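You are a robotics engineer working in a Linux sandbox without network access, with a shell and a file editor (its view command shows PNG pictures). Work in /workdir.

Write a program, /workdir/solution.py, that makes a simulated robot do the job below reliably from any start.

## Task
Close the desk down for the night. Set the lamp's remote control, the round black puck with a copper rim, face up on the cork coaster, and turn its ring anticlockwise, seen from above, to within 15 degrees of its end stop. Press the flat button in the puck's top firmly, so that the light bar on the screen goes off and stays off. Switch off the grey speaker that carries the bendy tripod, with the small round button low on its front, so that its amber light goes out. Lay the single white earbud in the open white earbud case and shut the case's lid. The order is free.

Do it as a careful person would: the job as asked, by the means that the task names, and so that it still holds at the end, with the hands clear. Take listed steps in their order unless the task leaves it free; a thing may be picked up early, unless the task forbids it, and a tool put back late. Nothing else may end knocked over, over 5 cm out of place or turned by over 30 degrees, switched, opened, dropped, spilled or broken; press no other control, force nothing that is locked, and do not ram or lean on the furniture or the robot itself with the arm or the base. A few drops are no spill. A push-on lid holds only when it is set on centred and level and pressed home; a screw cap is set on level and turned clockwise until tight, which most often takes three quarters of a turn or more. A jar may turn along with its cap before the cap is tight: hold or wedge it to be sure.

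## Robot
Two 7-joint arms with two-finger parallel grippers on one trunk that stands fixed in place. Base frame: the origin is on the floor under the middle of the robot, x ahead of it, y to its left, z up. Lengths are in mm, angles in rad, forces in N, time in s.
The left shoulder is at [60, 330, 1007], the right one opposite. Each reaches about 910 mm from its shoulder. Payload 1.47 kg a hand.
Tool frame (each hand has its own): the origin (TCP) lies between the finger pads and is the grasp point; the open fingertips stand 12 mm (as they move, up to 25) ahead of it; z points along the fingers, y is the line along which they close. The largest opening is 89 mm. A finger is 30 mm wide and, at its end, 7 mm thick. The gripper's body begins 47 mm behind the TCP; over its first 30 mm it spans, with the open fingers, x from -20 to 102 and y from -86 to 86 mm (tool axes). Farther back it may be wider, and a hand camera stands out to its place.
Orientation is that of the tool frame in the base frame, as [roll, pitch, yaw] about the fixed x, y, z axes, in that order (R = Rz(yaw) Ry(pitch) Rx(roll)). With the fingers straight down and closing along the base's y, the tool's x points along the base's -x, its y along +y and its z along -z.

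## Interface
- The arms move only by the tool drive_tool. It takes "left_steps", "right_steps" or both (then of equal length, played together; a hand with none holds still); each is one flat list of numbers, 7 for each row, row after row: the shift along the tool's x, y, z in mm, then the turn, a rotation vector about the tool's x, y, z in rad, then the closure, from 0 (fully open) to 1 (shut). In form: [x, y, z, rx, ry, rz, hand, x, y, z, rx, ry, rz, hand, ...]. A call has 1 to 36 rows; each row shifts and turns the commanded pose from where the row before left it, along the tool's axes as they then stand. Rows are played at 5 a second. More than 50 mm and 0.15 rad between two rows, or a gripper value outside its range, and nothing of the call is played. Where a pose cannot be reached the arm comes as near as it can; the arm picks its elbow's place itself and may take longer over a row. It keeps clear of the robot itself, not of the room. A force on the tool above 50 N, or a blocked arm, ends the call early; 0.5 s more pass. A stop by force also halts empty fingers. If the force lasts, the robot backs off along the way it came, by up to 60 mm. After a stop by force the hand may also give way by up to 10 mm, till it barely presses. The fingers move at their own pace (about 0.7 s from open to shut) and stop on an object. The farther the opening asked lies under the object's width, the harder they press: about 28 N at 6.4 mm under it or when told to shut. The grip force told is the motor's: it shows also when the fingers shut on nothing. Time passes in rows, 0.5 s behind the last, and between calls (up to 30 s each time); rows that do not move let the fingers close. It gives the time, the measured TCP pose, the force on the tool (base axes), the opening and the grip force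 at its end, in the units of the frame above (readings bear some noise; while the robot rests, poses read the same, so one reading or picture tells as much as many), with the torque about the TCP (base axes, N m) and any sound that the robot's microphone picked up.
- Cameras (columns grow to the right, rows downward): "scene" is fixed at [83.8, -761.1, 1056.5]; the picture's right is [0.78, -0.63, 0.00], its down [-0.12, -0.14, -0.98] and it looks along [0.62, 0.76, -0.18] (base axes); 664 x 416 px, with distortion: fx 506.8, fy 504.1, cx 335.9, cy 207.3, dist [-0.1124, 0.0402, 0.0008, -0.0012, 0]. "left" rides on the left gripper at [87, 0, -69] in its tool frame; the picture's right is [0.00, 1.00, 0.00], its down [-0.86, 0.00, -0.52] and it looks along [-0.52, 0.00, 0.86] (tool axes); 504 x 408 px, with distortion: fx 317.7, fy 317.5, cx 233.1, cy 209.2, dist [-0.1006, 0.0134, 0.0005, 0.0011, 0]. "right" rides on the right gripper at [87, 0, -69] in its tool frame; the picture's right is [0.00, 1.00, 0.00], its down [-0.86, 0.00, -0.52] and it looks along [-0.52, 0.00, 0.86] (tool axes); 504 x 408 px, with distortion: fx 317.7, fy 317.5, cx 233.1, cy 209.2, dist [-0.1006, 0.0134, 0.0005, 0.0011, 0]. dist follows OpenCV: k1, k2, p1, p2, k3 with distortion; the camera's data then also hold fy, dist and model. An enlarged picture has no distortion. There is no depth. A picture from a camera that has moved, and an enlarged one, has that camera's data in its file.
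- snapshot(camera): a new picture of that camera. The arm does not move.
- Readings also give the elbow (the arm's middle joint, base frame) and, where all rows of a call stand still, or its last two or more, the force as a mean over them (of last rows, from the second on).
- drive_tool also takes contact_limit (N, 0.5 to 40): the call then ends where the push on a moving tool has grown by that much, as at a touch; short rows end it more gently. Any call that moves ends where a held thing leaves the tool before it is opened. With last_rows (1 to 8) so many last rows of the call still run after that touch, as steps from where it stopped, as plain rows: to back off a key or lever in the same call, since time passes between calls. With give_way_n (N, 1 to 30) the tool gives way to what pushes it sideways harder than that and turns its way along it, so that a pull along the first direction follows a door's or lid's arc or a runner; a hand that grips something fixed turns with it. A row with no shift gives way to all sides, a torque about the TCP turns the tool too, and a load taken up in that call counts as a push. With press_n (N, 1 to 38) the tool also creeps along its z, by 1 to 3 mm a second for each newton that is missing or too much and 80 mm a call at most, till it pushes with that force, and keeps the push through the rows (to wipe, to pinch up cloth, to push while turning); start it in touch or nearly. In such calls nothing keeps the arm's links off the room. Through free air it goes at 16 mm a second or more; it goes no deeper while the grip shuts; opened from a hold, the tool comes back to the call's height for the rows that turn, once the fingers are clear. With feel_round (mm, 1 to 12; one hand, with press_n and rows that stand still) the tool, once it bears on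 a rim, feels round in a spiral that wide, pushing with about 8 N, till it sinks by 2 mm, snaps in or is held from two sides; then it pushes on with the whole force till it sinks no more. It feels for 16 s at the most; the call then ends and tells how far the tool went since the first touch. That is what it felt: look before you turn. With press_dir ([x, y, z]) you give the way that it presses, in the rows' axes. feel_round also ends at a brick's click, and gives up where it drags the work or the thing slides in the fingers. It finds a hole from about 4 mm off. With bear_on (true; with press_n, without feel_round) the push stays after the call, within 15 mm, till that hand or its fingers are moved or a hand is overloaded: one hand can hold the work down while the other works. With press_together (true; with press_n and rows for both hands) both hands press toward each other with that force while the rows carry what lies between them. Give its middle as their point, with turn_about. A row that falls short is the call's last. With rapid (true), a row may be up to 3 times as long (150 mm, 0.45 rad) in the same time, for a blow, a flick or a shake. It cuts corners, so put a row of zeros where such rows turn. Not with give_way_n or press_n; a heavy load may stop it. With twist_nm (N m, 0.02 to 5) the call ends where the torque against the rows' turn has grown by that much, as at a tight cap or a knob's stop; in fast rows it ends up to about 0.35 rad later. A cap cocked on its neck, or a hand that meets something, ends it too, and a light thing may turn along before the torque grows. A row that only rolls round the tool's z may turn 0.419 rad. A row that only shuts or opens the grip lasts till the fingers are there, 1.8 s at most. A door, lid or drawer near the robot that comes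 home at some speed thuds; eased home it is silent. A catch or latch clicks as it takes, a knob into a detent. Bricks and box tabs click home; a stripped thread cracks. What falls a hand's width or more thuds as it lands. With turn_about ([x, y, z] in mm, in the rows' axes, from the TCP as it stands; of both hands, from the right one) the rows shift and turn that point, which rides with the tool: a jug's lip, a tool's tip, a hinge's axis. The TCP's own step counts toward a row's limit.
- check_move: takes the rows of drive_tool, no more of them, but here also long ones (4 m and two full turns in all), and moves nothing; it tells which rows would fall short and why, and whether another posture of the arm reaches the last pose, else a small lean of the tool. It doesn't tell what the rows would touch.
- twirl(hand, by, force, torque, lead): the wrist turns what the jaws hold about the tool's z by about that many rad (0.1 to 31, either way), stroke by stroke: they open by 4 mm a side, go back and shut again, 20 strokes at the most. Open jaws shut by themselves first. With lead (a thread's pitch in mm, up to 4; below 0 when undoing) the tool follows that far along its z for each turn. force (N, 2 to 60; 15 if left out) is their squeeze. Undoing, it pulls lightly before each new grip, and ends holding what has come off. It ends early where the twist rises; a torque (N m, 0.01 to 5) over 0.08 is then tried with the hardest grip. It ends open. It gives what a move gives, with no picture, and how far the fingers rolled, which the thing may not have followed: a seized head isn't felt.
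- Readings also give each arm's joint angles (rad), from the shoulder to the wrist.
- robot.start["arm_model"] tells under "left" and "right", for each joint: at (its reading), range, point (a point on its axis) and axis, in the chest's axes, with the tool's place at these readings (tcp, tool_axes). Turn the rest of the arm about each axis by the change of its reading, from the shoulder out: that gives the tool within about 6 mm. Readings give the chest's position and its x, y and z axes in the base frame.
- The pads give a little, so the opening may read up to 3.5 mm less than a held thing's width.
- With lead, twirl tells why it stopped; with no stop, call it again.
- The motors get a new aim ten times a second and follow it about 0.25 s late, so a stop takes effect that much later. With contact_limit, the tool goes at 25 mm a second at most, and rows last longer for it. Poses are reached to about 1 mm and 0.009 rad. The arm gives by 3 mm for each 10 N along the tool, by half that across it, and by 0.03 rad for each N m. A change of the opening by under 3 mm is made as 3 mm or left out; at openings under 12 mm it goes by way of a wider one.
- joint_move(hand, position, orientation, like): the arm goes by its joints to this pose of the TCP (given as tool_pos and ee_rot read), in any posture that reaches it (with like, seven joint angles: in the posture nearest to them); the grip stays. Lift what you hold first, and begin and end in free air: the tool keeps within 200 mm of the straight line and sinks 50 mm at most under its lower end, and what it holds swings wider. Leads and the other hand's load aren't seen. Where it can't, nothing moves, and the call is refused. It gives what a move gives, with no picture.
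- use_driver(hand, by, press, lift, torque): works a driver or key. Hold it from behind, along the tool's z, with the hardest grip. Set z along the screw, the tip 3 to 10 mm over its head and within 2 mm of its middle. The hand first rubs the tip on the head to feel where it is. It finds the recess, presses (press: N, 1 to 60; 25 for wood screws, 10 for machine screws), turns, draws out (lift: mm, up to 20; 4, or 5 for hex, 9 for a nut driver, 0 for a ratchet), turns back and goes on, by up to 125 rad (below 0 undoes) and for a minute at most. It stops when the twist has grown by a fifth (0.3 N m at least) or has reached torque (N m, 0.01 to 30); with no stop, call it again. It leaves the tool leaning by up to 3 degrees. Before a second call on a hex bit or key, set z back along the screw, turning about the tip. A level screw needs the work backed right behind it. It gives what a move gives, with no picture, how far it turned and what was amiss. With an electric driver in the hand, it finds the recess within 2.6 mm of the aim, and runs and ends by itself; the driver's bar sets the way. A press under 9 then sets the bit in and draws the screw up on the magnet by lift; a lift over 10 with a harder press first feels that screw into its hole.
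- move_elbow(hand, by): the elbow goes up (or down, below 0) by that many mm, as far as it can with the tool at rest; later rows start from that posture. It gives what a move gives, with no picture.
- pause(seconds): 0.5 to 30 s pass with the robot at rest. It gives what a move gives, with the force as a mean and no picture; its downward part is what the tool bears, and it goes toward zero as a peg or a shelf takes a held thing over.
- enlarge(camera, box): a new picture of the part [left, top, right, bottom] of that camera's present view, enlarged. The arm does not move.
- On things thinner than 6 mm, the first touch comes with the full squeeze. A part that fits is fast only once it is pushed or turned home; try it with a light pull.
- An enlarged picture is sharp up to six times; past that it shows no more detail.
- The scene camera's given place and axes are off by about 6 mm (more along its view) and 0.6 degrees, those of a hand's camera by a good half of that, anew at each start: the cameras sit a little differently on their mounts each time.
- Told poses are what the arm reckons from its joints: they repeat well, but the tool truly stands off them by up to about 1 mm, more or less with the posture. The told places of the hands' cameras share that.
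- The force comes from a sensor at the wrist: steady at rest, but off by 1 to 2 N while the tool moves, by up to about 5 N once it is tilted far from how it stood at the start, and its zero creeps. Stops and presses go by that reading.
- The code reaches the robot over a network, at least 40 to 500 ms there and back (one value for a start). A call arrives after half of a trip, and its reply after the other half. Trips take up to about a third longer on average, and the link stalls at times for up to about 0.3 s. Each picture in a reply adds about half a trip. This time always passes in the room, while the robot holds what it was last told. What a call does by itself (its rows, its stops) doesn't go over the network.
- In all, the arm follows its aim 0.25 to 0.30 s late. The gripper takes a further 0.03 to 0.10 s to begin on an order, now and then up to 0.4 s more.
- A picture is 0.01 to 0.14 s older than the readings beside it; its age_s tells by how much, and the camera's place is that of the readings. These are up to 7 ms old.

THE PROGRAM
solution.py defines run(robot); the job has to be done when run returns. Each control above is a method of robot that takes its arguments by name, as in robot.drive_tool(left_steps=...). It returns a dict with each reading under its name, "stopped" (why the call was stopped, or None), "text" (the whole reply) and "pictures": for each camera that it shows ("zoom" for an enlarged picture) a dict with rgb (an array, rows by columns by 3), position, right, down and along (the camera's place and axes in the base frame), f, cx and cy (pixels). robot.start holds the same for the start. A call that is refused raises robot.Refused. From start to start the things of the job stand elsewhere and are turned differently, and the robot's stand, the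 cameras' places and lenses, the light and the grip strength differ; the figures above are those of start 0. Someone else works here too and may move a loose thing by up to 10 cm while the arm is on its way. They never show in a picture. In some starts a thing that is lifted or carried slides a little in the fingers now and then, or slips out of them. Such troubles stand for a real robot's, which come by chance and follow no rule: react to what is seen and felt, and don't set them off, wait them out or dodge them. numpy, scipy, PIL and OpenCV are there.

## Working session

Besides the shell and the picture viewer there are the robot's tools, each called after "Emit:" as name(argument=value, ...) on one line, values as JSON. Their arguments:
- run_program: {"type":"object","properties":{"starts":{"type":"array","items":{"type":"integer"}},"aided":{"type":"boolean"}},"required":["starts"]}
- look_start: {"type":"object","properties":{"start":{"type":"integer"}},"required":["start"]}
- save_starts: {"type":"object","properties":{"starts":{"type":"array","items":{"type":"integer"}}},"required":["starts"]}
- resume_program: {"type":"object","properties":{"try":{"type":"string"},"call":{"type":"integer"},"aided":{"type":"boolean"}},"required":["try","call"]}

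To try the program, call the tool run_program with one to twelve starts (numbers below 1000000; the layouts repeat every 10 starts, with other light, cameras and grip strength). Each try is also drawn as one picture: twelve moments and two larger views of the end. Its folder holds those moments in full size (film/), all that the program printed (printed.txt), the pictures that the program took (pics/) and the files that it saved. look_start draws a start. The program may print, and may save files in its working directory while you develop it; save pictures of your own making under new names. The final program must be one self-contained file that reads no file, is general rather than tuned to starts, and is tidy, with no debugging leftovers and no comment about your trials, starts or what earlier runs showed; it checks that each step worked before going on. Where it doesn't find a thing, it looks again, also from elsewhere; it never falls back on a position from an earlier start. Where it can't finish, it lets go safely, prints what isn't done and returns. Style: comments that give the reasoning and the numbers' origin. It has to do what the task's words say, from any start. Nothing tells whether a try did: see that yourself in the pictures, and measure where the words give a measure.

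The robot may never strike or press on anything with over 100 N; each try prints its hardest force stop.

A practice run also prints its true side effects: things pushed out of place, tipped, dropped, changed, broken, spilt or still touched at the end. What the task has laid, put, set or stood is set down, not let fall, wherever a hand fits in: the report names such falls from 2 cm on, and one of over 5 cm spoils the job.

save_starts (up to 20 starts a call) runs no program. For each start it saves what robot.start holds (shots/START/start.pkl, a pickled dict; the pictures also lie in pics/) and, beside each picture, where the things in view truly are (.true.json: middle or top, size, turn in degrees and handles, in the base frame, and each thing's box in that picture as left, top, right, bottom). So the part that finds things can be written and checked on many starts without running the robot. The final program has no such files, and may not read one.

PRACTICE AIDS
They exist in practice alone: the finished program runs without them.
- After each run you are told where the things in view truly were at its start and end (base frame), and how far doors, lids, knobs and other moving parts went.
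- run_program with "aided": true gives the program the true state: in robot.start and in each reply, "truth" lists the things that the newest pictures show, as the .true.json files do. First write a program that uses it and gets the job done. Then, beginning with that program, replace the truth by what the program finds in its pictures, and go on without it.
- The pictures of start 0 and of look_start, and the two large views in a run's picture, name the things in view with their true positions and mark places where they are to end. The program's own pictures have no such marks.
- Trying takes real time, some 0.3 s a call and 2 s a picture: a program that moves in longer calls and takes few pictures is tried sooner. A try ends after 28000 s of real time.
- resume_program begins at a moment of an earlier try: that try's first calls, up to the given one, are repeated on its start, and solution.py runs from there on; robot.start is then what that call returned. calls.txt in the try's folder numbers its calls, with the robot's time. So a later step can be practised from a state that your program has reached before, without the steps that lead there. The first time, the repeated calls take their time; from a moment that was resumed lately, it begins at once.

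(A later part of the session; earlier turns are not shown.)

Emit:
run_program(starts=[20,21,22,23,24,25,26,27,28,29], aided=true)

```text
start 20: the program ran to its end; ended at 67 s after 47 calls; force stops 0; side effects: none; picture: runs/013_start20/film.png
truly, at the start (base frame, mm): lamp controller middle [560.0, -120.0, 771.0], turned -90.0 degrees; coaster middle [570.0, 20.0, 766.0], turned -90.0 degrees; brightness ring middle [560.0, -120.0, 787.0], turned to 150.0 degrees (shut 0.0, open 180.0); lamp button middle [560.0, -120.0, 794.0], slid to -0.0 (shut 0.0, open 2.0); bench speaker power button middle [771.0, -368.0, 920.0], slid to -0.0 (shut 0.0, open 2.0); earbud middle [533.0, -199.0, 768.0], turned 68.0 degrees; earbud case middle [628.0, -354.0, 767.0], turned 173.0 degrees; earbud case lid middle [624.0, -387.0, 795.0], turned to 100.0 degrees (shut 0.0, open 105.0); paper towel middle [540.0, 177.0, 768.0], its own corners [[470.0, 132.0, 760.0], [490.0, 118.0, 784.0], [588.0, 108.0, 768.0], [569.0, 105.0, 763.0]], 53% lying open; second ctrl key middle [688.0, 44.0, 774.0], slid to -0.0 (shut 0.0, open 1.0); menu key middle [683.0, 72.0, 774.0], slid to -0.0 (shut 0.0, open 1.0); left key middle [693.0, 17.0, 774.0], slid to -0.0 (shut 0.0, open 1.0); down key middle [697.0, -2.0, 774.0], slid to -0.0 (shut 0.0, open 1.0); second alt key middle [678.0, 97.0, 774.0], slid to -0.0 (shut 0.0, open 1.0); right key middle [701.0, -20.0, 774.0], slid to -0.0 (shut 0.0, open 1.0); second shift key middle [706.0, 55.0, 775.0], slid to -0.0 (shut 0.0, open 1.0)
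truly, at the end (base frame, mm): lamp controller middle [560.0, -120.0, 771.0], turned -90.0 degrees; coaster middle [570.0, 20.0, 766.0], turned -90.0 degrees; brightness ring middle [560.0, -120.0, 787.0], turned to 150.0 degrees (shut 0.0, open 180.0); lamp button middle [560.0, -120.0, 794.0], slid to -0.0 (shut 0.0, open 2.0); earbud middle [533.0, -199.0, 768.0], turned 68.0 degrees; earbud case middle [628.0, -354.0, 767.0], turned 173.0 degrees; earbud case lid middle [624.0, -387.0, 795.0], turned to 100.0 degrees (shut 0.0, open 105.0); keypad stop key middle [713.0, -80.0, 774.0], slid to -0.0 (shut 0.0, open 1.0); keypad zero key middle [707.0, -52.0, 774.0], slid to -0.0 (shut 0.0, open 1.0); keypad enter key middle [726.0, -96.0, 774.0], slid to -0.0 (shut 0.0, open 1.0); right key middle [701.0, -20.0, 774.0], slid to -0.0 (shut 0.0, open 1.0); keypad three key middle [732.0, -76.0, 775.0], slid to -0.0 (shut 0.0, open 1.0); keypad two key middle [729.0, -57.0, 775.0], slid to -0.0 (shut 0.0, open 1.0); down key middle [697.0, -2.0, 774.0], slid to -0.0 (shut 0.0, open 1.0); keypad one key middle [725.0, -39.0, 775.0], slid to -0.0 (shut 0.0, open 1.0); left key middle [693.0, 17.0, 774.0], slid to -0.0 (shut 0.0, open 1.0)
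truly, parts that move: brightness ring turns from 0 (shut) to 180 (open) degrees: 150 at the start, 150 to 150 on the way, 150 at the end; lamp button slides from 0 (shut) to 2 (open) mm: -0 at the start, -0 to -0 on the way, -0 at the end; bench speaker power button slides from 0 (shut) to 2 (open) mm: -0 at the start, -0 to -0 on the way, -0 at the end; earbud case lid turns from 0 (shut) to 105 (open) degrees: 100 at the start, 100 to 100 on the way, 100 at the end; second ctrl key slides from 0 (shut) to 1 (open) mm: -0 at the start, -0 to -0 on the way, -0 at the end; menu key slides from 0 (shut) to 1 (open) mm: -0 at the start, -0 to -0 on the way, -0 at the end; left key slides from 0 (shut) to 1 (open) mm: -0 at the start, -0 to -0 on the way, -0 at the end; down key slides from 0 (shut) to 1 (open) mm: -0 at the start, -0 to -0 on the way, -0 at the end

start 21: the program ran to its end; ended at 62 s after 47 calls; force stops 0; side effects: none; picture: runs/013_start21/film.png
truly, at the start (base frame, mm): lamp controller middle [647.0, -81.0, 771.0], turned 1.0 degrees; coaster middle [670.0, 20.0, 766.0], turned -90.0 degrees; brightness ring middle [647.0, -81.0, 787.0], turned to 150.0 degrees (shut 0.0, open 180.0); lamp button middle [647.0, -81.0, 794.0], slid to -0.0 (shut 0.0, open 2.0); bench speaker power button middle [871.0, -368.0, 920.0], slid to -0.0 (shut 0.0, open 2.0); earbud middle [647.0, -176.0, 768.0], turned -89.0 degrees; earbud case middle [690.0, -373.0, 767.0], turned -131.0 degrees; earbud case lid middle [715.0, -394.0, 795.0], turned to 100.0 degrees (shut 0.0, open 105.0); paper towel middle [640.0, 177.0, 768.0], its own corners [[570.0, 132.0, 760.0], [590.0, 118.0, 784.0], [688.0, 108.0, 768.0], [669.0, 105.0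, 763.0]], 53% lying open; second alt key middle [778.0, 97.0, 774.0], slid to -0.0 (shut 0.0, open 1.0); menu key middle [783.0, 72.0, 774.0], slid to -0.0 (shut 0.0, open 1.0); second ctrl key middle [788.0, 44.0, 774.0], slid to -0.0 (shut 0.0, open 1.0); left key middle [793.0, 17.0, 774.0], slid to -0.0 (shut 0.0, open 1.0); space key middle [764.0, 166.0, 774.0], slid to -0.0 (shut 0.0, open 1.0); down key middle [797.0, -2.0, 774.0], slid to -0.0 (shut 0.0, open 1.0); desk mat middle [759.0, 162.0, 761.0], turned -90.0 degrees
truly, at the end (base frame, mm): lamp controller middle [647.0, -81.0, 771.0], turned 1.0 degrees; coaster middle [670.0, 20.0, 766.0], turned -90.0 degrees; brightness ring middle [647.0, -81.0, 787.0], turned to 150.0 degrees (shut 0.0, open 180.0); lamp button middle [647.0, -81.0, 794.0], slid to -0.0 (shut 0.0, open 2.0); bench speaker power button middle [871.0, -368.0, 920.0], slid to -0.0 (shut 0.0, open 2.0); earbud middle [647.0, -176.0, 768.0], turned -89.0 degrees; earbud case middle [690.0, -373.0, 767.0], turned -131.0 degrees; earbud case lid middle [715.0, -394.0, 795.0], turned to 100.0 degrees (shut 0.0, open 105.0); keypad zero key middle [807.0, -52.0, 774.0], slid to -0.0 (shut 0.0, open 1.0); right key middle [801.0, -20.0, 774.0], slid to -0.0 (shut 0.0, open 1.0); keypad stop key middle [813.0, -80.0, 774.0], slid to -0.0 (shut 0.0, open 1.0); down key middle [797.0, -2.0, 774.0], slid to -0.0 (shut 0.0, open 1.0); left key middle [793.0, 17.0, 774.0], slid to -0.0 (shut 0.0, open 1.0); keypad enter key middle [826.0, -96.0, 774.0], slid to -0.0 (shut 0.0, open 1.0); keypad one key middle [825.0, -39.0, 775.0], slid to -0.0 (shut 0.0, open 1.0); keypad two key middle [829.0, -57.0, 775.0], slid to -0.0 (shut 0.0, open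 1.0)
truly, parts that move: brightness ring turns from 0 (shut) to 180 (open) degrees: 150 at the start, 150 to 150 on the way, 150 at the end; lamp button slides from 0 (shut) to 2 (open) mm: -0 at the start, -0 to -0 on the way, -0 at the end; bench speaker power button slides from 0 (shut) to 2 (open) mm: -0 at the start, -0 to -0 on the way, -0 at the end; earbud case lid turns from 0 (shut) to 105 (open) degrees: 100 at the start, 100 to 100 on the way, 100 at the end; second alt key slides from 0 (shut) to 1 (open) mm: -0 at the start, -0 to -0 on the way, -0 at the end; menu key slides from 0 (shut) to 1 (open) mm: -0 at the start, -0 to -0 on the way, -0 at the end; second ctrl key slides from 0 (shut) to 1 (open) mm: -0 at the start, -0 to -0 on the way, -0 at the end; left key slides from 0 (shut) to 1 (open) mm: -0 at the start, -0 to -0 on the way, -0 at the end

start 22: the program ran to its end; ended at 75 s after 47 calls; force stops 0; side effects: none; picture: runs/013_start22/film.png
truly, at the start (base frame, mm): lamp controller middle [661.0, -82.0, 771.0], turned -180.0 degrees; coaster middle [670.0, 20.0, 766.0], turned -90.0 degrees; brightness ring middle [661.0, -82.0, 787.0], turned to 150.0 degrees (shut 0.0, open 180.0); lamp button middle [661.0, -82.0, 794.0], slid to -0.0 (shut 0.0, open 2.0); bench speaker power button middle [871.0, -368.0, 920.0], slid to -0.0 (shut 0.0, open 2.0); earbud middle [637.0, -193.0, 768.0], turned -6.0 degrees; earbud case middle [712.0, -351.0, 767.0], turned 152.0 degrees; earbud case lid middle [697.0, -380.0, 795.0], turned to 100.0 degrees (shut 0.0, open 105.0); paper towel middle [640.0, 177.0, 768.0], its own corners [[570.0, 132.0, 760.0], [590.0, 118.0, 784.0], [688.0, 108.0, 768.0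], [669.0, 105.0, 763.0]], 53% lying open; charging cable middle [650.0, -392.0, 713.0]
truly, at the end (base frame, mm): lamp controller middle [661.0, -82.0, 771.0], turned -180.0 degrees; coaster middle [670.0, 20.0, 766.0], turned -90.0 degrees; brightness ring middle [661.0, -82.0, 787.0], turned to 150.0 degrees (shut 0.0, open 180.0); lamp button middle [661.0, -82.0, 794.0], slid to -0.0 (shut 0.0, open 2.0); bench speaker power button middle [871.0, -368.0, 920.0], slid to -0.0 (shut 0.0, open 2.0); earbud middle [637.0, -193.0, 768.0], turned -6.0 degrees; earbud case middle [712.0, -351.0, 767.0], turned 152.0 degrees; earbud case lid middle [697.0, -380.0, 795.0], turned to 100.0 degrees (shut 0.0, open 105.0); keypad zero key middle [807.0, -52.0, 774.0], slid to -0.0 (shut 0.0, open 1.0); keypad stop key middle [813.0, -80.0, 774.0], slid to -0.0 (shut 0.0, open 1.0); right key middle [801.0, -20.0, 774.0], slid to -0.0 (shut 0.0, open 1.0); down key middle [797.0, -2.0, 774.0], slid to -0.0 (shut 0.0, open 1.0); keypad enter key middle [826.0, -96.0, 774.0], slid to -0.0 (shut 0.0, open 1.0); left key middle [793.0, 17.0, 774.0], slid to -0.0 (shut 0.0, open 1.0); keypad two key middle [829.0, -57.0, 775.0], slid to -0.0 (shut 0.0, open 1.0); keypad one key middle [825.0, -39.0, 775.0], slid to -0.0 (shut 0.0, open 1.0)
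truly, parts that move: brightness ring turns from 0 (shut) to 180 (open) degrees: 150 at the start, 150 to 150 on the way, 150 at the end; lamp button slides from 0 (shut) to 2 (open) mm: -0 at the start, -0 to -0 on the way, -0 at the end; bench speaker power button slides from 0 (shut) to 2 (open) mm: -0 at the start, -0 to -0 on the way, -0 at the end; earbud case lid turns from 0 (shut) to 105 (open) degrees: 100 at the start, 100 to 100 on the way, 100 at the end; ctrl key slides from 0 (shut) to 1 (open) mm: -0 at the start, -0 to -0 on the way, -0 at the end; fn key slides from 0 (shut) to 1 (open) mm: -0 at the start, -0 to -0 on the way, -0 at the end; shift key slides from 0 (shut) to 1 (open) mm: -0 at the start, -0 to -0 on the way, -0 at the end; alt key slides from 0 (shut) to 1 (open) mm: -0 at the start, -0 to -0 on the way, -0 at the end

start 23: the program ran to its end; ended at 73 s after 47 calls; force stops 0; side effects: none; picture: runs/013_start23/film.png
truly, at the start (base frame, mm): lamp controller middle [597.0, -123.0, 771.0], turned 167.0 degrees; coaster middle [620.0, 20.0, 766.0], turned -90.0 degrees; brightness ring middle [597.0, -123.0, 787.0], turned to 150.0 degrees (shut 0.0, open 180.0); lamp button middle [597.0, -123.0, 794.0], slid to -0.0 (shut 0.0, open 2.0); bench speaker power button middle [821.0, -368.0, 920.0], slid to -0.0 (shut 0.0, open 2.0); earbud middle [658.0, -205.0, 768.0], turned 112.0 degrees; earbud case middle [569.0, -330.0, 767.0], turned 99.0 degrees; earbud case lid middle [537.0, -335.0, 795.0], turned to 100.0 degrees (shut 0.0, open 105.0)
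truly, at the end (base frame, mm): lamp controller middle [597.0, -123.0, 771.0], turned 167.0 degrees; coaster middle [620.0, 20.0, 766.0], turned -90.0 degrees; brightness ring middle [597.0, -123.0, 787.0], turned to 150.0 degrees (shut 0.0, open 180.0); lamp button middle [597.0, -123.0, 794.0], slid to -0.0 (shut 0.0, open 2.0); bench speaker power button middle [821.0, -368.0, 920.0], slid to -0.0 (shut 0.0, open 2.0); earbud middle [658.0, -205.0, 768.0], turned 112.0 degrees; earbud case middle [569.0, -330.0, 767.0], turned 99.0 degrees; earbud case lid middle [537.0, -335.0, 795.0], turned to 100.0 degrees (shut 0.0, open 105.0); keypad stop key middle [763.0, -80.0, 774.0], slid to -0.0 (shut 0.0, open 1.0); keypad zero key middle [757.0, -52.0, 774.0], slid to -0.0 (shut 0.0, open 1.0); keypad enter key middle [776.0, -96.0, 774.0], slid to -0.0 (shut 0.0, open 1.0); right key middle [751.0, -20.0, 774.0], slid to -0.0 (shut 0.0, open 1.0); keypad three key middle [782.0, -76.0, 775.0], slid to -0.0 (shut 0.0, open 1.0); keypad two key middle [779.0, -57.0, 775.0], slid to -0.0 (shut 0.0, open 1.0); down key middle [747.0, -2.0, 774.0], slid to -0.0 (shut 0.0, open 1.0); keypad one key middle [775.0, -39.0, 775.0], slid to -0.0 (shut 0.0, open 1.0)
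truly, parts that move: brightness ring turns from 0 (shut) to 180 (open) degrees: 150 at the start, 150 to 150 on the way, 150 at the end; lamp button slides from 0 (shut) to 2 (open) mm: -0 at the start, -0 to -0 on the way, -0 at the end; bench speaker power button slides from 0 (shut) to 2 (open) mm: -0 at the start, -0 to -0 on the way, -0 at the end; earbud case lid turns from 0 (shut) to 105 (open) degrees: 100 at the start, 100 to 100 on the way, 100 at the end; ctrl key slides from 0 (shut) to 1 (open) mm: -0 at the start, -0 to -0 on the way, -0 at the end; fn key slides from 0 (shut) to 1 (open) mm: -0 at the start, -0 to -0 on the way, -0 at the end; shift key slides from 0 (shut) to 1 (open) mm: -0 at the start, -0 to -0 on the way, -0 at the end; alt key slides from 0 (shut) to 1 (open) mm: -0 at the start, -0 to -0 on the way, -0 at the end

start 24: the program ran to its end; ended at 68 s after 47 calls; force stops 0; side effects: none; picture: runs/013_start24/film.png
truly, at the start (base frame, mm): lamp controller middle [637.0, -160.0, 771.0], turned 93.0 degrees; coaster middle [670.0, -30.0, 766.0], turned -90.0 degrees; brightness ring middle [637.0, -160.0, 787.0], turned to 150.0 degrees (shut 0.0, open 180.0); lamp button middle [637.0, -160.0, 794.0], slid to -0.0 (shut 0.0, open 2.0); bench speaker power button middle [871.0, -418.0, 920.0], slid to -0.0 (shut 0.0, open 2.0); earbud middle [732.0, -262.0, 768.0], turned 61.0 degrees; earbud case middle [696.0, -407.0, 767.0], turned -113.0 degrees; earbud case lid middle [726.0, -420.0, 795.0], turned to 100.0 degrees (shut 0.0, open 105.0); charging cable middle [650.0, -443.0, 713.0]
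truly, at the end (base frame, mm): lamp controller middle [637.0, -160.0, 771.0], turned 93.0 degrees; coaster middle [670.0, -30.0, 766.0], turned -90.0 degrees; brightness ring middle [637.0, -160.0, 787.0], turned to 150.0 degrees (shut 0.0, open 180.0); lamp button middle [637.0, -160.0, 794.0], slid to -0.0 (shut 0.0, open 2.0); bench speaker power button middle [871.0, -418.0, 920.0], slid to -0.0 (shut 0.0, open 2.0); earbud middle [732.0, -262.0, 768.0], turned 61.0 degrees; earbud case middle [696.0, -407.0, 767.0], turned -113.0 degrees; earbud case lid middle [726.0, -420.0, 795.0], turned to 100.0 degrees (shut 0.0, open 105.0); keypad stop key middle [813.0, -130.0, 774.0], slid to -0.0 (shut 0.0, open 1.0); keypad zero key middle [807.0, -102.0, 774.0], slid to -0.0 (shut 0.0, open 1.0); right key middle [801.0, -70.0, 774.0], slid to -0.0 (shut 0.0, open 1.0); keypad enter key middle [826.0, -146.0, 774.0], slid to -0.0 (shut 0.0, open 1.0); down key middle [797.0, -52.0, 774.0], slid to -0.0 (shut 0.0, open 1.0); keypad three key middle [832.0, -126.0, 775.0], slid to -0.0 (shut 0.0, open 1.0); keypad two key middle [829.0, -107.0, 775.0], slid to -0.0 (shut 0.0, open 1.0); keypad one key middle [825.0, -89.0, 775.0], slid to -0.0 (shut 0.0, open 1.0)
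truly, parts that move: brightness ring turns from 0 (shut) to 180 (open) degrees: 150 at the start, 150 to 150 on the way, 150 at the end; lamp button slides from 0 (shut) to 2 (open) mm: -0 at the start, -0 to -0 on the way, -0 at the end; bench speaker power button slides from 0 (shut) to 2 (open) mm: -0 at the start, -0 to -0 on the way, -0 at the end; earbud case lid turns from 0 (shut) to 105 (open) degrees: 100 at the start, 100 to 100 on the way, 100 at the end; ctrl key slides from 0 (shut) to 1 (open) mm: -0 at the start, -0 to -0 on the way, -0 at the end; fn key slides from 0 (shut) to 1 (open) mm: -0 at the start, -0 to -0 on the way, -0 at the end; shift key slides from 0 (shut) to 1 (open) mm: -0 at the start, -0 to -0 on the way, -0 at the end; alt key slides from 0 (shut) to 1 (open) mm: -0 at the start, -0 to -0 on the way, -0 at the end

start 25: the program ran to its end; ended at 54 s after 47 calls; force stops 0; side effects: none; picture: runs/013_start25/film.png
truly, at the start (base frame, mm): lamp controller middle [599.0, -112.0, 771.0], turned 148.0 degrees; coaster middle [620.0, 20.0, 766.0], turned -90.0 degrees; brightness ring middle [599.0, -112.0, 787.0], turned to 150.0 degrees (shut 0.0, open 180.0); lamp button middle [599.0, -112.0, 794.0], slid to -0.0 (shut 0.0, open 2.0); bench speaker power button middle [821.0, -368.0, 920.0], slid to -0.0 (shut 0.0, open 2.0); earbud middle [601.0, -208.0, 768.0], turned 176.0 degrees; earbud case middle [576.0, -337.0, 767.0], turned -101.0 degrees; earbud case lid middle [608.0, -343.0, 795.0], turned to 100.0 degrees (shut 0.0, open 105.0); paper towel middle [590.0, 177.0, 768.0], its own corners [[520.0, 132.0, 760.0], [540.0, 118.0, 784.0], [638.0, 108.0, 768.0], [619.0, 105.0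, 763.0]], 53% lying open; left key middle [743.0, 17.0, 774.0], slid to -0.0 (shut 0.0, open 1.0); down key middle [747.0, -2.0, 774.0], slid to -0.0 (shut 0.0, open 1.0); second ctrl key middle [738.0, 44.0, 774.0], slid to -0.0 (shut 0.0, open 1.0); right key middle [751.0, -20.0, 774.0], slid to -0.0 (shut 0.0, open 1.0); menu key middle [733.0, 72.0, 774.0], slid to -0.0 (shut 0.0, open 1.0); keypad zero key middle [757.0, -52.0, 774.0], slid to -0.0 (shut 0.0, open 1.0); side tripod leg end middle [861.0, -441.0, 1155.0], turned to -0.0 degrees (shut 0.0, open 60.0)
truly, at the end (base frame, mm): lamp controller middle [599.0, -112.0, 771.0], turned 148.0 degrees; coaster middle [620.0, 20.0, 766.0], turned -90.0 degrees; brightness ring middle [599.0, -112.0, 787.0], turned to 150.0 degrees (shut 0.0, open 180.0); lamp button middle [599.0, -112.0, 794.0], slid to -0.0 (shut 0.0, open 2.0); bench speaker power button middle [821.0, -368.0, 920.0], slid to -0.0 (shut 0.0, open 2.0); earbud middle [601.0, -208.0, 768.0], turned 176.0 degrees; earbud case middle [576.0, -337.0, 767.0], turned -101.0 degrees; earbud case lid middle [608.0, -343.0, 795.0], turned to 100.0 degrees (shut 0.0, open 105.0); keypad stop key middle [763.0, -80.0, 774.0], slid to -0.0 (shut 0.0, open 1.0); keypad zero key middle [757.0, -52.0, 774.0], slid to -0.0 (shut 0.0, open 1.0); right key middle [751.0, -20.0, 774.0], slid to -0.0 (shut 0.0, open 1.0); keypad enter key middle [776.0, -96.0, 774.0], slid to -0.0 (shut 0.0, open 1.0); down key middle [747.0, -2.0, 774.0], slid to -0.0 (shut 0.0, open 1.0); keypad three key middle [782.0, -76.0, 775.0], slid to -0.0 (shut 0.0, open 1.0); keypad two key middle [779.0, -57.0, 775.0], slid to -0.0 (shut 0.0, open 1.0); keypad one key middle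 [775.0, -39.0, 775.0], slid to -0.0 (shut 0.0, open 1.0)
truly, parts that move: brightness ring turns from 0 (shut) to 180 (open) degrees: 150 at the start, 150 to 150 on the way, 150 at the end; lamp button slides from 0 (shut) to 2 (open) mm: -0 at the start, -0 to -0 on the way, -0 at the end; bench speaker power button slides from 0 (shut) to 2 (open) mm: -0 at the start, -0 to -0 on the way, -0 at the end; earbud case lid turns from 0 (shut) to 105 (open) degrees: 100 at the start, 100 to 100 on the way, 100 at the end; left key slides from 0 (shut) to 1 (open) mm: -0 at the start, -0 to -0 on the way, -0 at the end; down key slides from 0 (shut) to 1 (open) mm: -0 at the start, -0 to -0 on the way, -0 at the end; second ctrl key slides from 0 (shut) to 1 (open) mm: -0 at the start, -0 to -0 on the way, -0 at the end; right key slides from 0 (shut) to 1 (open) mm: -0 at the start, -0 to -0 on the way, -0 at the end

start 26: the program ran to its end; ended at 56 s after 47 calls; force stops 0; side effects: none; picture: runs/013_start26/film.png
truly, at the start (base frame, mm): lamp controller middle [643.0, -187.0, 771.0], turned 13.0 degrees; coaster middle [670.0, -30.0, 766.0], turned -90.0 degrees; brightness ring middle [643.0, -187.0, 787.0], turned to 150.0 degrees (shut 0.0, open 180.0); lamp button middle [643.0, -187.0, 794.0], slid to -0.0 (shut 0.0, open 2.0); bench speaker power button middle [871.0, -418.0, 920.0], slid to -0.0 (shut 0.0, open 2.0); earbud middle [726.0, -228.0, 768.0], turned 162.0 degrees; earbud case middle [694.0, -369.0, 767.0], turned 114.0 degrees; earbud case lid middle [664.0, -383.0, 795.0], turned to 100.0 degrees (shut 0.0, open 105.0); charging cable middle [650.0, -443.0, 713.0]
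truly, at the end (base frame, mm): lamp controller middle [643.0, -187.0, 771.0], turned 13.0 degrees; coaster middle [670.0, -30.0, 766.0], turned -90.0 degrees; brightness ring middle [643.0, -187.0, 787.0], turned to 150.0 degrees (shut 0.0, open 180.0); lamp button middle [643.0, -187.0, 794.0], slid to -0.0 (shut 0.0, open 2.0); earbud middle [726.0, -228.0, 768.0], turned 162.0 degrees; earbud case middle [694.0, -369.0, 767.0], turned 114.0 degrees; earbud case lid middle [664.0, -383.0, 795.0], turned to 100.0 degrees (shut 0.0, open 105.0); keypad stop key middle [813.0, -130.0, 774.0], slid to -0.0 (shut 0.0, open 1.0); keypad zero key middle [807.0, -102.0, 774.0], slid to -0.0 (shut 0.0, open 1.0); keypad enter key middle [826.0, -146.0, 774.0], slid to -0.0 (shut 0.0, open 1.0); right key middle [801.0, -70.0, 774.0], slid to -0.0 (shut 0.0, open 1.0); keypad three key middle [832.0, -126.0, 775.0], slid to -0.0 (shut 0.0, open 1.0); keypad two key middle [829.0, -107.0, 775.0], slid to -0.0 (shut 0.0, open 1.0); down key middle [797.0, -52.0, 774.0], slid to -0.0 (shut 0.0, open 1.0); keypad one key middle [825.0, -89.0, 775.0], slid to -0.0 (shut 0.0, open 1.0); left key middle [793.0, -33.0, 774.0], slid to -0.0 (shut 0.0, open 1.0)
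truly, parts that move: brightness ring turns from 0 (shut) to 180 (open) degrees: 150 at the start, 150 to 150 on the way, 150 at the end; lamp button slides from 0 (shut) to 2 (open) mm: -0 at the start, -0 to -0 on the way, -0 at the end; bench speaker power button slides from 0 (shut) to 2 (open) mm: -0 at the start, -0 to -0 on the way, -0 at the end; earbud case lid turns from 0 (shut) to 105 (open) degrees: 100 at the start, 100 to 100 on the way, 100 at the end; ctrl key slides from 0 (shut) to 1 (open) mm: -0 at the start, -0 to -0 on the way, -0 at the end; fn key slides from 0 (shut) to 1 (open) mm: -0 at the start, -0 to -0 on the way, -0 at the end; shift key slides from 0 (shut) to 1 (open) mm: -0 at the start, -0 to -0 on the way, -0 at the end; alt key slides from 0 (shut) to 1 (open) mm: -0 at the start, -0 to -0 on the way, -0 at the end

start 27: the program crashed; ended at 39 s after 34 calls; force stops 0; side effects: none; picture: runs/013_start27/film.png
truly, at the start (base frame, mm): lamp controller middle [560.0, -120.0, 771.0], turned -90.0 degrees; coaster middle [570.0, 20.0, 766.0], turned -90.0 degrees; brightness ring middle [560.0, -120.0, 787.0], turned to 150.0 degrees (shut 0.0, open 180.0); lamp button middle [560.0, -120.0, 794.0], slid to -0.0 (shut 0.0, open 2.0); bench speaker power button middle [771.0, -368.0, 920.0], slid to -0.0 (shut 0.0, open 2.0); earbud middle [530.0, -199.0, 768.0], turned -37.0 degrees; earbud case middle [535.0, -265.0, 770.0], turned -50.0 degrees; earbud case lid middle [560.0, -243.0, 795.0], turned to 93.1 degrees (shut 0.0, open 105.0); paper towel middle [540.0, 177.0, 768.0], its own corners [[470.0, 132.0, 760.0], [490.0, 118.0, 784.0], [588.0, 108.0, 768.0], [569.0, 105.0, 763.0]],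 53% lying open; menu key middle [683.0, 72.0, 774.0], slid to -0.0 (shut 0.0, open 1.0); second ctrl key middle [688.0, 44.0, 774.0], slid to -0.0 (shut 0.0, open 1.0); second alt key middle [678.0, 97.0, 774.0], slid to -0.0 (shut 0.0, open 1.0); left key middle [693.0, 17.0, 774.0], slid to -0.0 (shut 0.0, open 1.0); down key middle [697.0, -2.0, 774.0], slid to -0.0 (shut 0.0, open 1.0); right key middle [701.0, -20.0, 774.0], slid to -0.0 (shut 0.0, open 1.0); second shift key middle [706.0, 55.0, 775.0], slid to -0.0 (shut 0.0, open 1.0)
truly, at the end (base frame, mm): lamp controller middle [560.0, -120.0, 771.0], turned -90.0 degrees; coaster middle [570.0, 20.0, 766.0], turned -90.0 degrees; brightness ring middle [560.0, -120.0, 787.0], turned to 150.0 degrees (shut 0.0, open 180.0); lamp button middle [560.0, -120.0, 794.0], slid to -0.0 (shut 0.0, open 2.0); bench speaker power button middle [771.0, -368.0, 920.0], slid to -0.0 (shut 0.0, open 2.0); earbud middle [530.0, -199.0, 768.0], turned -37.0 degrees; earbud case middle [535.0, -265.0, 770.0], turned -50.0 degrees; earbud case lid middle [560.0, -243.0, 795.0], turned to 93.1 degrees (shut 0.0, open 105.0); charging cable middle [550.0, -394.0, 714.0]; spare thin lead middle [801.0, -332.0, 780.0]; stylus box lid middle [823.0, -333.0, 795.0], turned to -0.0 degrees (shut 0.0, open 150.0); ctrl key middle [641.0, 283.0, 774.0], slid to -0.0 (shut 0.0, open 1.0); stylus box middle [823.0, -333.0, 783.0], turned -136.0 degrees; fn key middle [646.0, 258.0, 774.0], slid to -0.0 (shut 0.0, open 1.0); shift key middle [662.0, 280.0, 775.0], slid to -0.0 (shut 0.0, open 1.0); bench speaker middle [877.0, -338.0, 1035.0], turned -107.0 degrees
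truly, parts that move: brightness ring turns from 0 (shut) to 180 (open) degrees: 150 at the start, 150 to 150 on the way, 150 at the end; lamp button slides from 0 (shut) to 2 (open) mm: -0 at the start, -0 to -0 on the way, -0 at the end; bench speaker power button slides from 0 (shut) to 2 (open) mm: -0 at the start, -0 to -0 on the way, -0 at the end; earbud case lid turns from 0 (shut) to 105 (open) degrees: 93.1 at the start, 93.1 to 93.1 on the way, 93.1 at the end; menu key slides from 0 (shut) to 1 (open) mm: -0 at the start, -0 to -0 on the way, -0 at the end; second ctrl key slides from 0 (shut) to 1 (open) mm: -0 at the start, -0 to -0 on the way, -0 at the end; second alt key slides from 0 (shut) to 1 (open) mm: -0 at the start, -0 to -0 on the way, -0 at the end; left key slides from 0 (shut) to 1 (open) mm: -0 at the start, -0 to -0 on the way, -0 at the end
Traceback (most recent call last):
  File "solution.py", line 139, in run
    R=down(d(hd)); jmove(a,[p[0],p[1],930],R); a.move(H,p,R); Z('case_h_z',S('case_h'),c+[0,0,10],55)
                   ~~~~~^^^^^^^^^^^^^^^^^^^^^
  File "solution.py", line 100, in jmove
    r=a.note(a.r.joint_move(hand=h,position=[float(v) for v in p],orientation=[float(v) for v in Rot.from_matrix(R).as_euler('xyz')],like=[float(v) for v in q]))
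             ~~~~~~~~~~~~~~^^^^^^^^^^^^^^^^^^^^^^^^^^^^^^^^^^^^^^^^^^^^^^^^^^^^^^^^^^^^^^^^^^^^^^^^^^^^^^^^^^^^^^^^^^^^^^^^^^^^^^^^^^^^^^^^^^^^^^^^^^^^^^^^^^^^^
Refused: it found no way there; nothing moved

start 28: the program ran to its end; ended at 68 s after 47 calls; force stops 0; side effects: none; picture: runs/013_start28/film.png
truly, at the start (base frame, mm): lamp controller middle [540.0, -170.0, 771.0], turned 3.0 degrees; coaster middle [547.0, -14.0, 766.0], turned 90.0 degrees; brightness ring middle [540.0, -170.0, 787.0], turned to 150.0 degrees (shut 0.0, open 180.0); lamp button middle [540.0, -170.0, 794.0], slid to -0.0 (shut 0.0, open 2.0); bench speaker power button middle [771.0, -368.0, 920.0], slid to -0.0 (shut 0.0, open 2.0); earbud middle [644.0, -177.0, 768.0], turned -88.0 degrees; earbud case middle [593.0, -304.0, 767.0], turned -147.0 degrees; earbud case lid middle [611.0, -331.0, 795.0], turned to 100.1 degrees (shut 0.0, open 105.0); paper towel middle [540.0, 177.0, 768.0], its own corners [[470.0, 132.0, 760.0], [490.0, 118.0, 784.0], [588.0, 108.0, 768.0], [569.0, 105.0, 763.0]], 53% lying open; menu key middle [683.0, 72.0, 774.0], slid to -0.0 (shut 0.0, open 1.0); second alt key middle [678.0, 97.0, 774.0], slid to -0.0 (shut 0.0, open 1.0); second ctrl key middle [688.0, 44.0, 774.0], slid to -0.0 (shut 0.0, open 1.0); left key middle [693.0, 17.0, 774.0], slid to -0.0 (shut 0.0, open 1.0); down key middle [697.0, -2.0, 774.0], slid to -0.0 (shut 0.0, open 1.0); slash key middle [701.0, 85.0, 775.0], slid to -0.0 (shut 0.0, open 1.0); right key middle [701.0, -20.0, 774.0], slid to -0.0 (shut 0.0, open 1.0)
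truly, at the end (base frame, mm): lamp controller middle [540.0, -170.0, 771.0], turned 3.0 degrees; coaster middle [547.0, -14.0, 766.0], turned 90.0 degrees; brightness ring middle [540.0, -170.0, 787.0], turned to 150.0 degrees (shut 0.0, open 180.0); lamp button middle [540.0, -170.0, 794.0], slid to -0.0 (shut 0.0, open 2.0); bench speaker power button middle [771.0, -368.0, 920.0], slid to -0.0 (shut 0.0, open 2.0); earbud middle [644.0, -177.0, 768.0], turned -88.0 degrees; earbud case middle [593.0, -304.0, 767.0], turned -147.0 degrees; earbud case lid middle [611.0, -331.0, 795.0], turned to 100.1 degrees (shut 0.0, open 105.0); keypad stop key middle [713.0, -80.0, 774.0], slid to -0.0 (shut 0.0, open 1.0); keypad enter key middle [726.0, -96.0, 774.0], slid to -0.0 (shut 0.0, open 1.0); keypad zero key middle [707.0, -52.0, 774.0], slid to -0.0 (shut 0.0, open 1.0); keypad three key middle [732.0, -76.0, 775.0], slid to -0.0 (shut 0.0, open 1.0); keypad two key middle [729.0, -57.0, 775.0], slid to -0.0 (shut 0.0, open 1.0); right key middle [701.0, -20.0, 774.0], slid to -0.0 (shut 0.0, open 1.0); keypad one key middle [725.0, -39.0, 775.0], slid to -0.0 (shut 0.0, open 1.0); keypad equals key middle [756.0, -90.0, 776.0], slid to -0.0 (shut 0.0, open 1.0)
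truly, parts that move: brightness ring turns from 0 (shut) to 180 (open) degrees: 150 at the start, 150 to 150 on the way, 150 at the end; lamp button slides from 0 (shut) to 2 (open) mm: -0 at the start, -0 to -0 on the way, -0 at the end; bench speaker power button slides from 0 (shut) to 2 (open) mm: -0 at the start, -0 to -0 on the way, -0 at the end; earbud case lid turns from 0 (shut) to 105 (open) degrees: 100.1 at the start, 100.1 to 100.1 on the way, 100.1 at the end; menu key slides from 0 (shut) to 1 (open) mm: -0 at the start, -0 to -0 on the way, -0 at the end; second alt key slides from 0 (shut) to 1 (open) mm: -0 at the start, -0 to -0 on the way, -0 at the end; second ctrl key slides from 0 (shut) to 1 (open) mm: -0 at the start, -0 to -0 on the way, -0 at the end; left key slides from 0 (shut) to 1 (open) mm: -0 at the start, -0 to -0 on the way, -0 at the end

start 29: the program ran to its end; ended at 55 s after 47 calls; force stops 0; side effects: none; picture: runs/013_start29/film.png
truly, at the start (base frame, mm): lamp controller middle [549.0, -165.0, 771.0], turned 26.0 degrees; coaster middle [570.0, 20.0, 766.0], turned -90.0 degrees; brightness ring middle [549.0, -165.0, 787.0], turned to 150.0 degrees (shut 0.0, open 180.0); lamp button middle [549.0, -165.0, 794.0], slid to -0.0 (shut 0.0, open 2.0); bench speaker power button middle [770.0, -368.0, 920.0], slid to -0.0 (shut 0.0, open 2.0); earbud middle [535.0, -57.0, 768.0], turned -116.0 degrees; earbud case middle [601.0, -301.0, 767.0], turned -166.0 degrees; earbud case lid middle [609.0, -333.0, 795.0], turned to 100.0 degrees (shut 0.0, open 105.0); charging cable middle [550.0, -393.0, 713.0]; side tripod leg middle [838.0, -397.0, 1198.0], turned to 0.0 degrees (shut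 0.0, open 60.0)
truly, at the end (base frame, mm): lamp controller middle [549.0, -165.0, 771.0], turned 26.0 degrees; coaster middle [570.0, 20.0, 766.0], turned -90.0 degrees; brightness ring middle [549.0, -165.0, 787.0], turned to 150.0 degrees (shut 0.0, open 180.0); lamp button middle [549.0, -165.0, 794.0], slid to -0.0 (shut 0.0, open 2.0); earbud middle [535.0, -57.0, 768.0], turned -116.0 degrees; earbud case middle [601.0, -301.0, 767.0], turned -166.0 degrees; earbud case lid middle [609.0, -333.0, 795.0], turned to 100.0 degrees (shut 0.0, open 105.0); keypad stop key middle [713.0, -80.0, 774.0], slid to -0.0 (shut 0.0, open 1.0); keypad enter key middle [726.0, -96.0, 774.0], slid to -0.0 (shut 0.0, open 1.0); keypad zero key middle [707.0, -52.0, 774.0], slid to -0.0 (shut 0.0, open 1.0); keypad three key middle [732.0, -76.0, 775.0], slid to -0.0 (shut 0.0, open 1.0); keypad two key middle [729.0, -57.0, 775.0], slid to -0.0 (shut 0.0, open 1.0); right key middle [701.0, -20.0, 774.0], slid to -0.0 (shut 0.0, open 1.0); keypad one key middle [725.0, -39.0, 775.0], slid to -0.0 (shut 0.0, open 1.0); keypad equals key middle [756.0, -90.0, 776.0], slid to -0.0 (shut 0.0, open 1.0); down key middle [697.0, -2.0, 774.0], slid to -0.0 (shut 0.0, open 1.0)
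truly, parts that move: brightness ring turns from 0 (shut) to 180 (open) degrees: 150 at the start, 150 to 150 on the way, 150 at the end; lamp button slides from 0 (shut) to 2 (open) mm: -0 at the start, -0 to -0 on the way, -0 at the end; bench speaker power button slides from 0 (shut) to 2 (open) mm: -0 at the start, -0 to -0 on the way, -0 at the end; earbud case lid turns from 0 (shut) to 105 (open) degrees: 100 at the start, 100 to 100 on the way, 100 at the end; side tripod leg turns from 0 (shut) to 60 (open) degrees: 0 at the start, 0 to 0 on the way, 0 at the end; ctrl key slides from 0 (shut) to 1 (open) mm: -0 at the start, -0 to -0 on the way, -0 at the end; fn key slides from 0 (shut) to 1 (open) mm: -0 at the start, -0 to -0 on the way, -0 at the end; shift key slides from 0 (shut) to 1 (open) mm: -0 at the start, -0 to -0 on the way, -0 at the end
```

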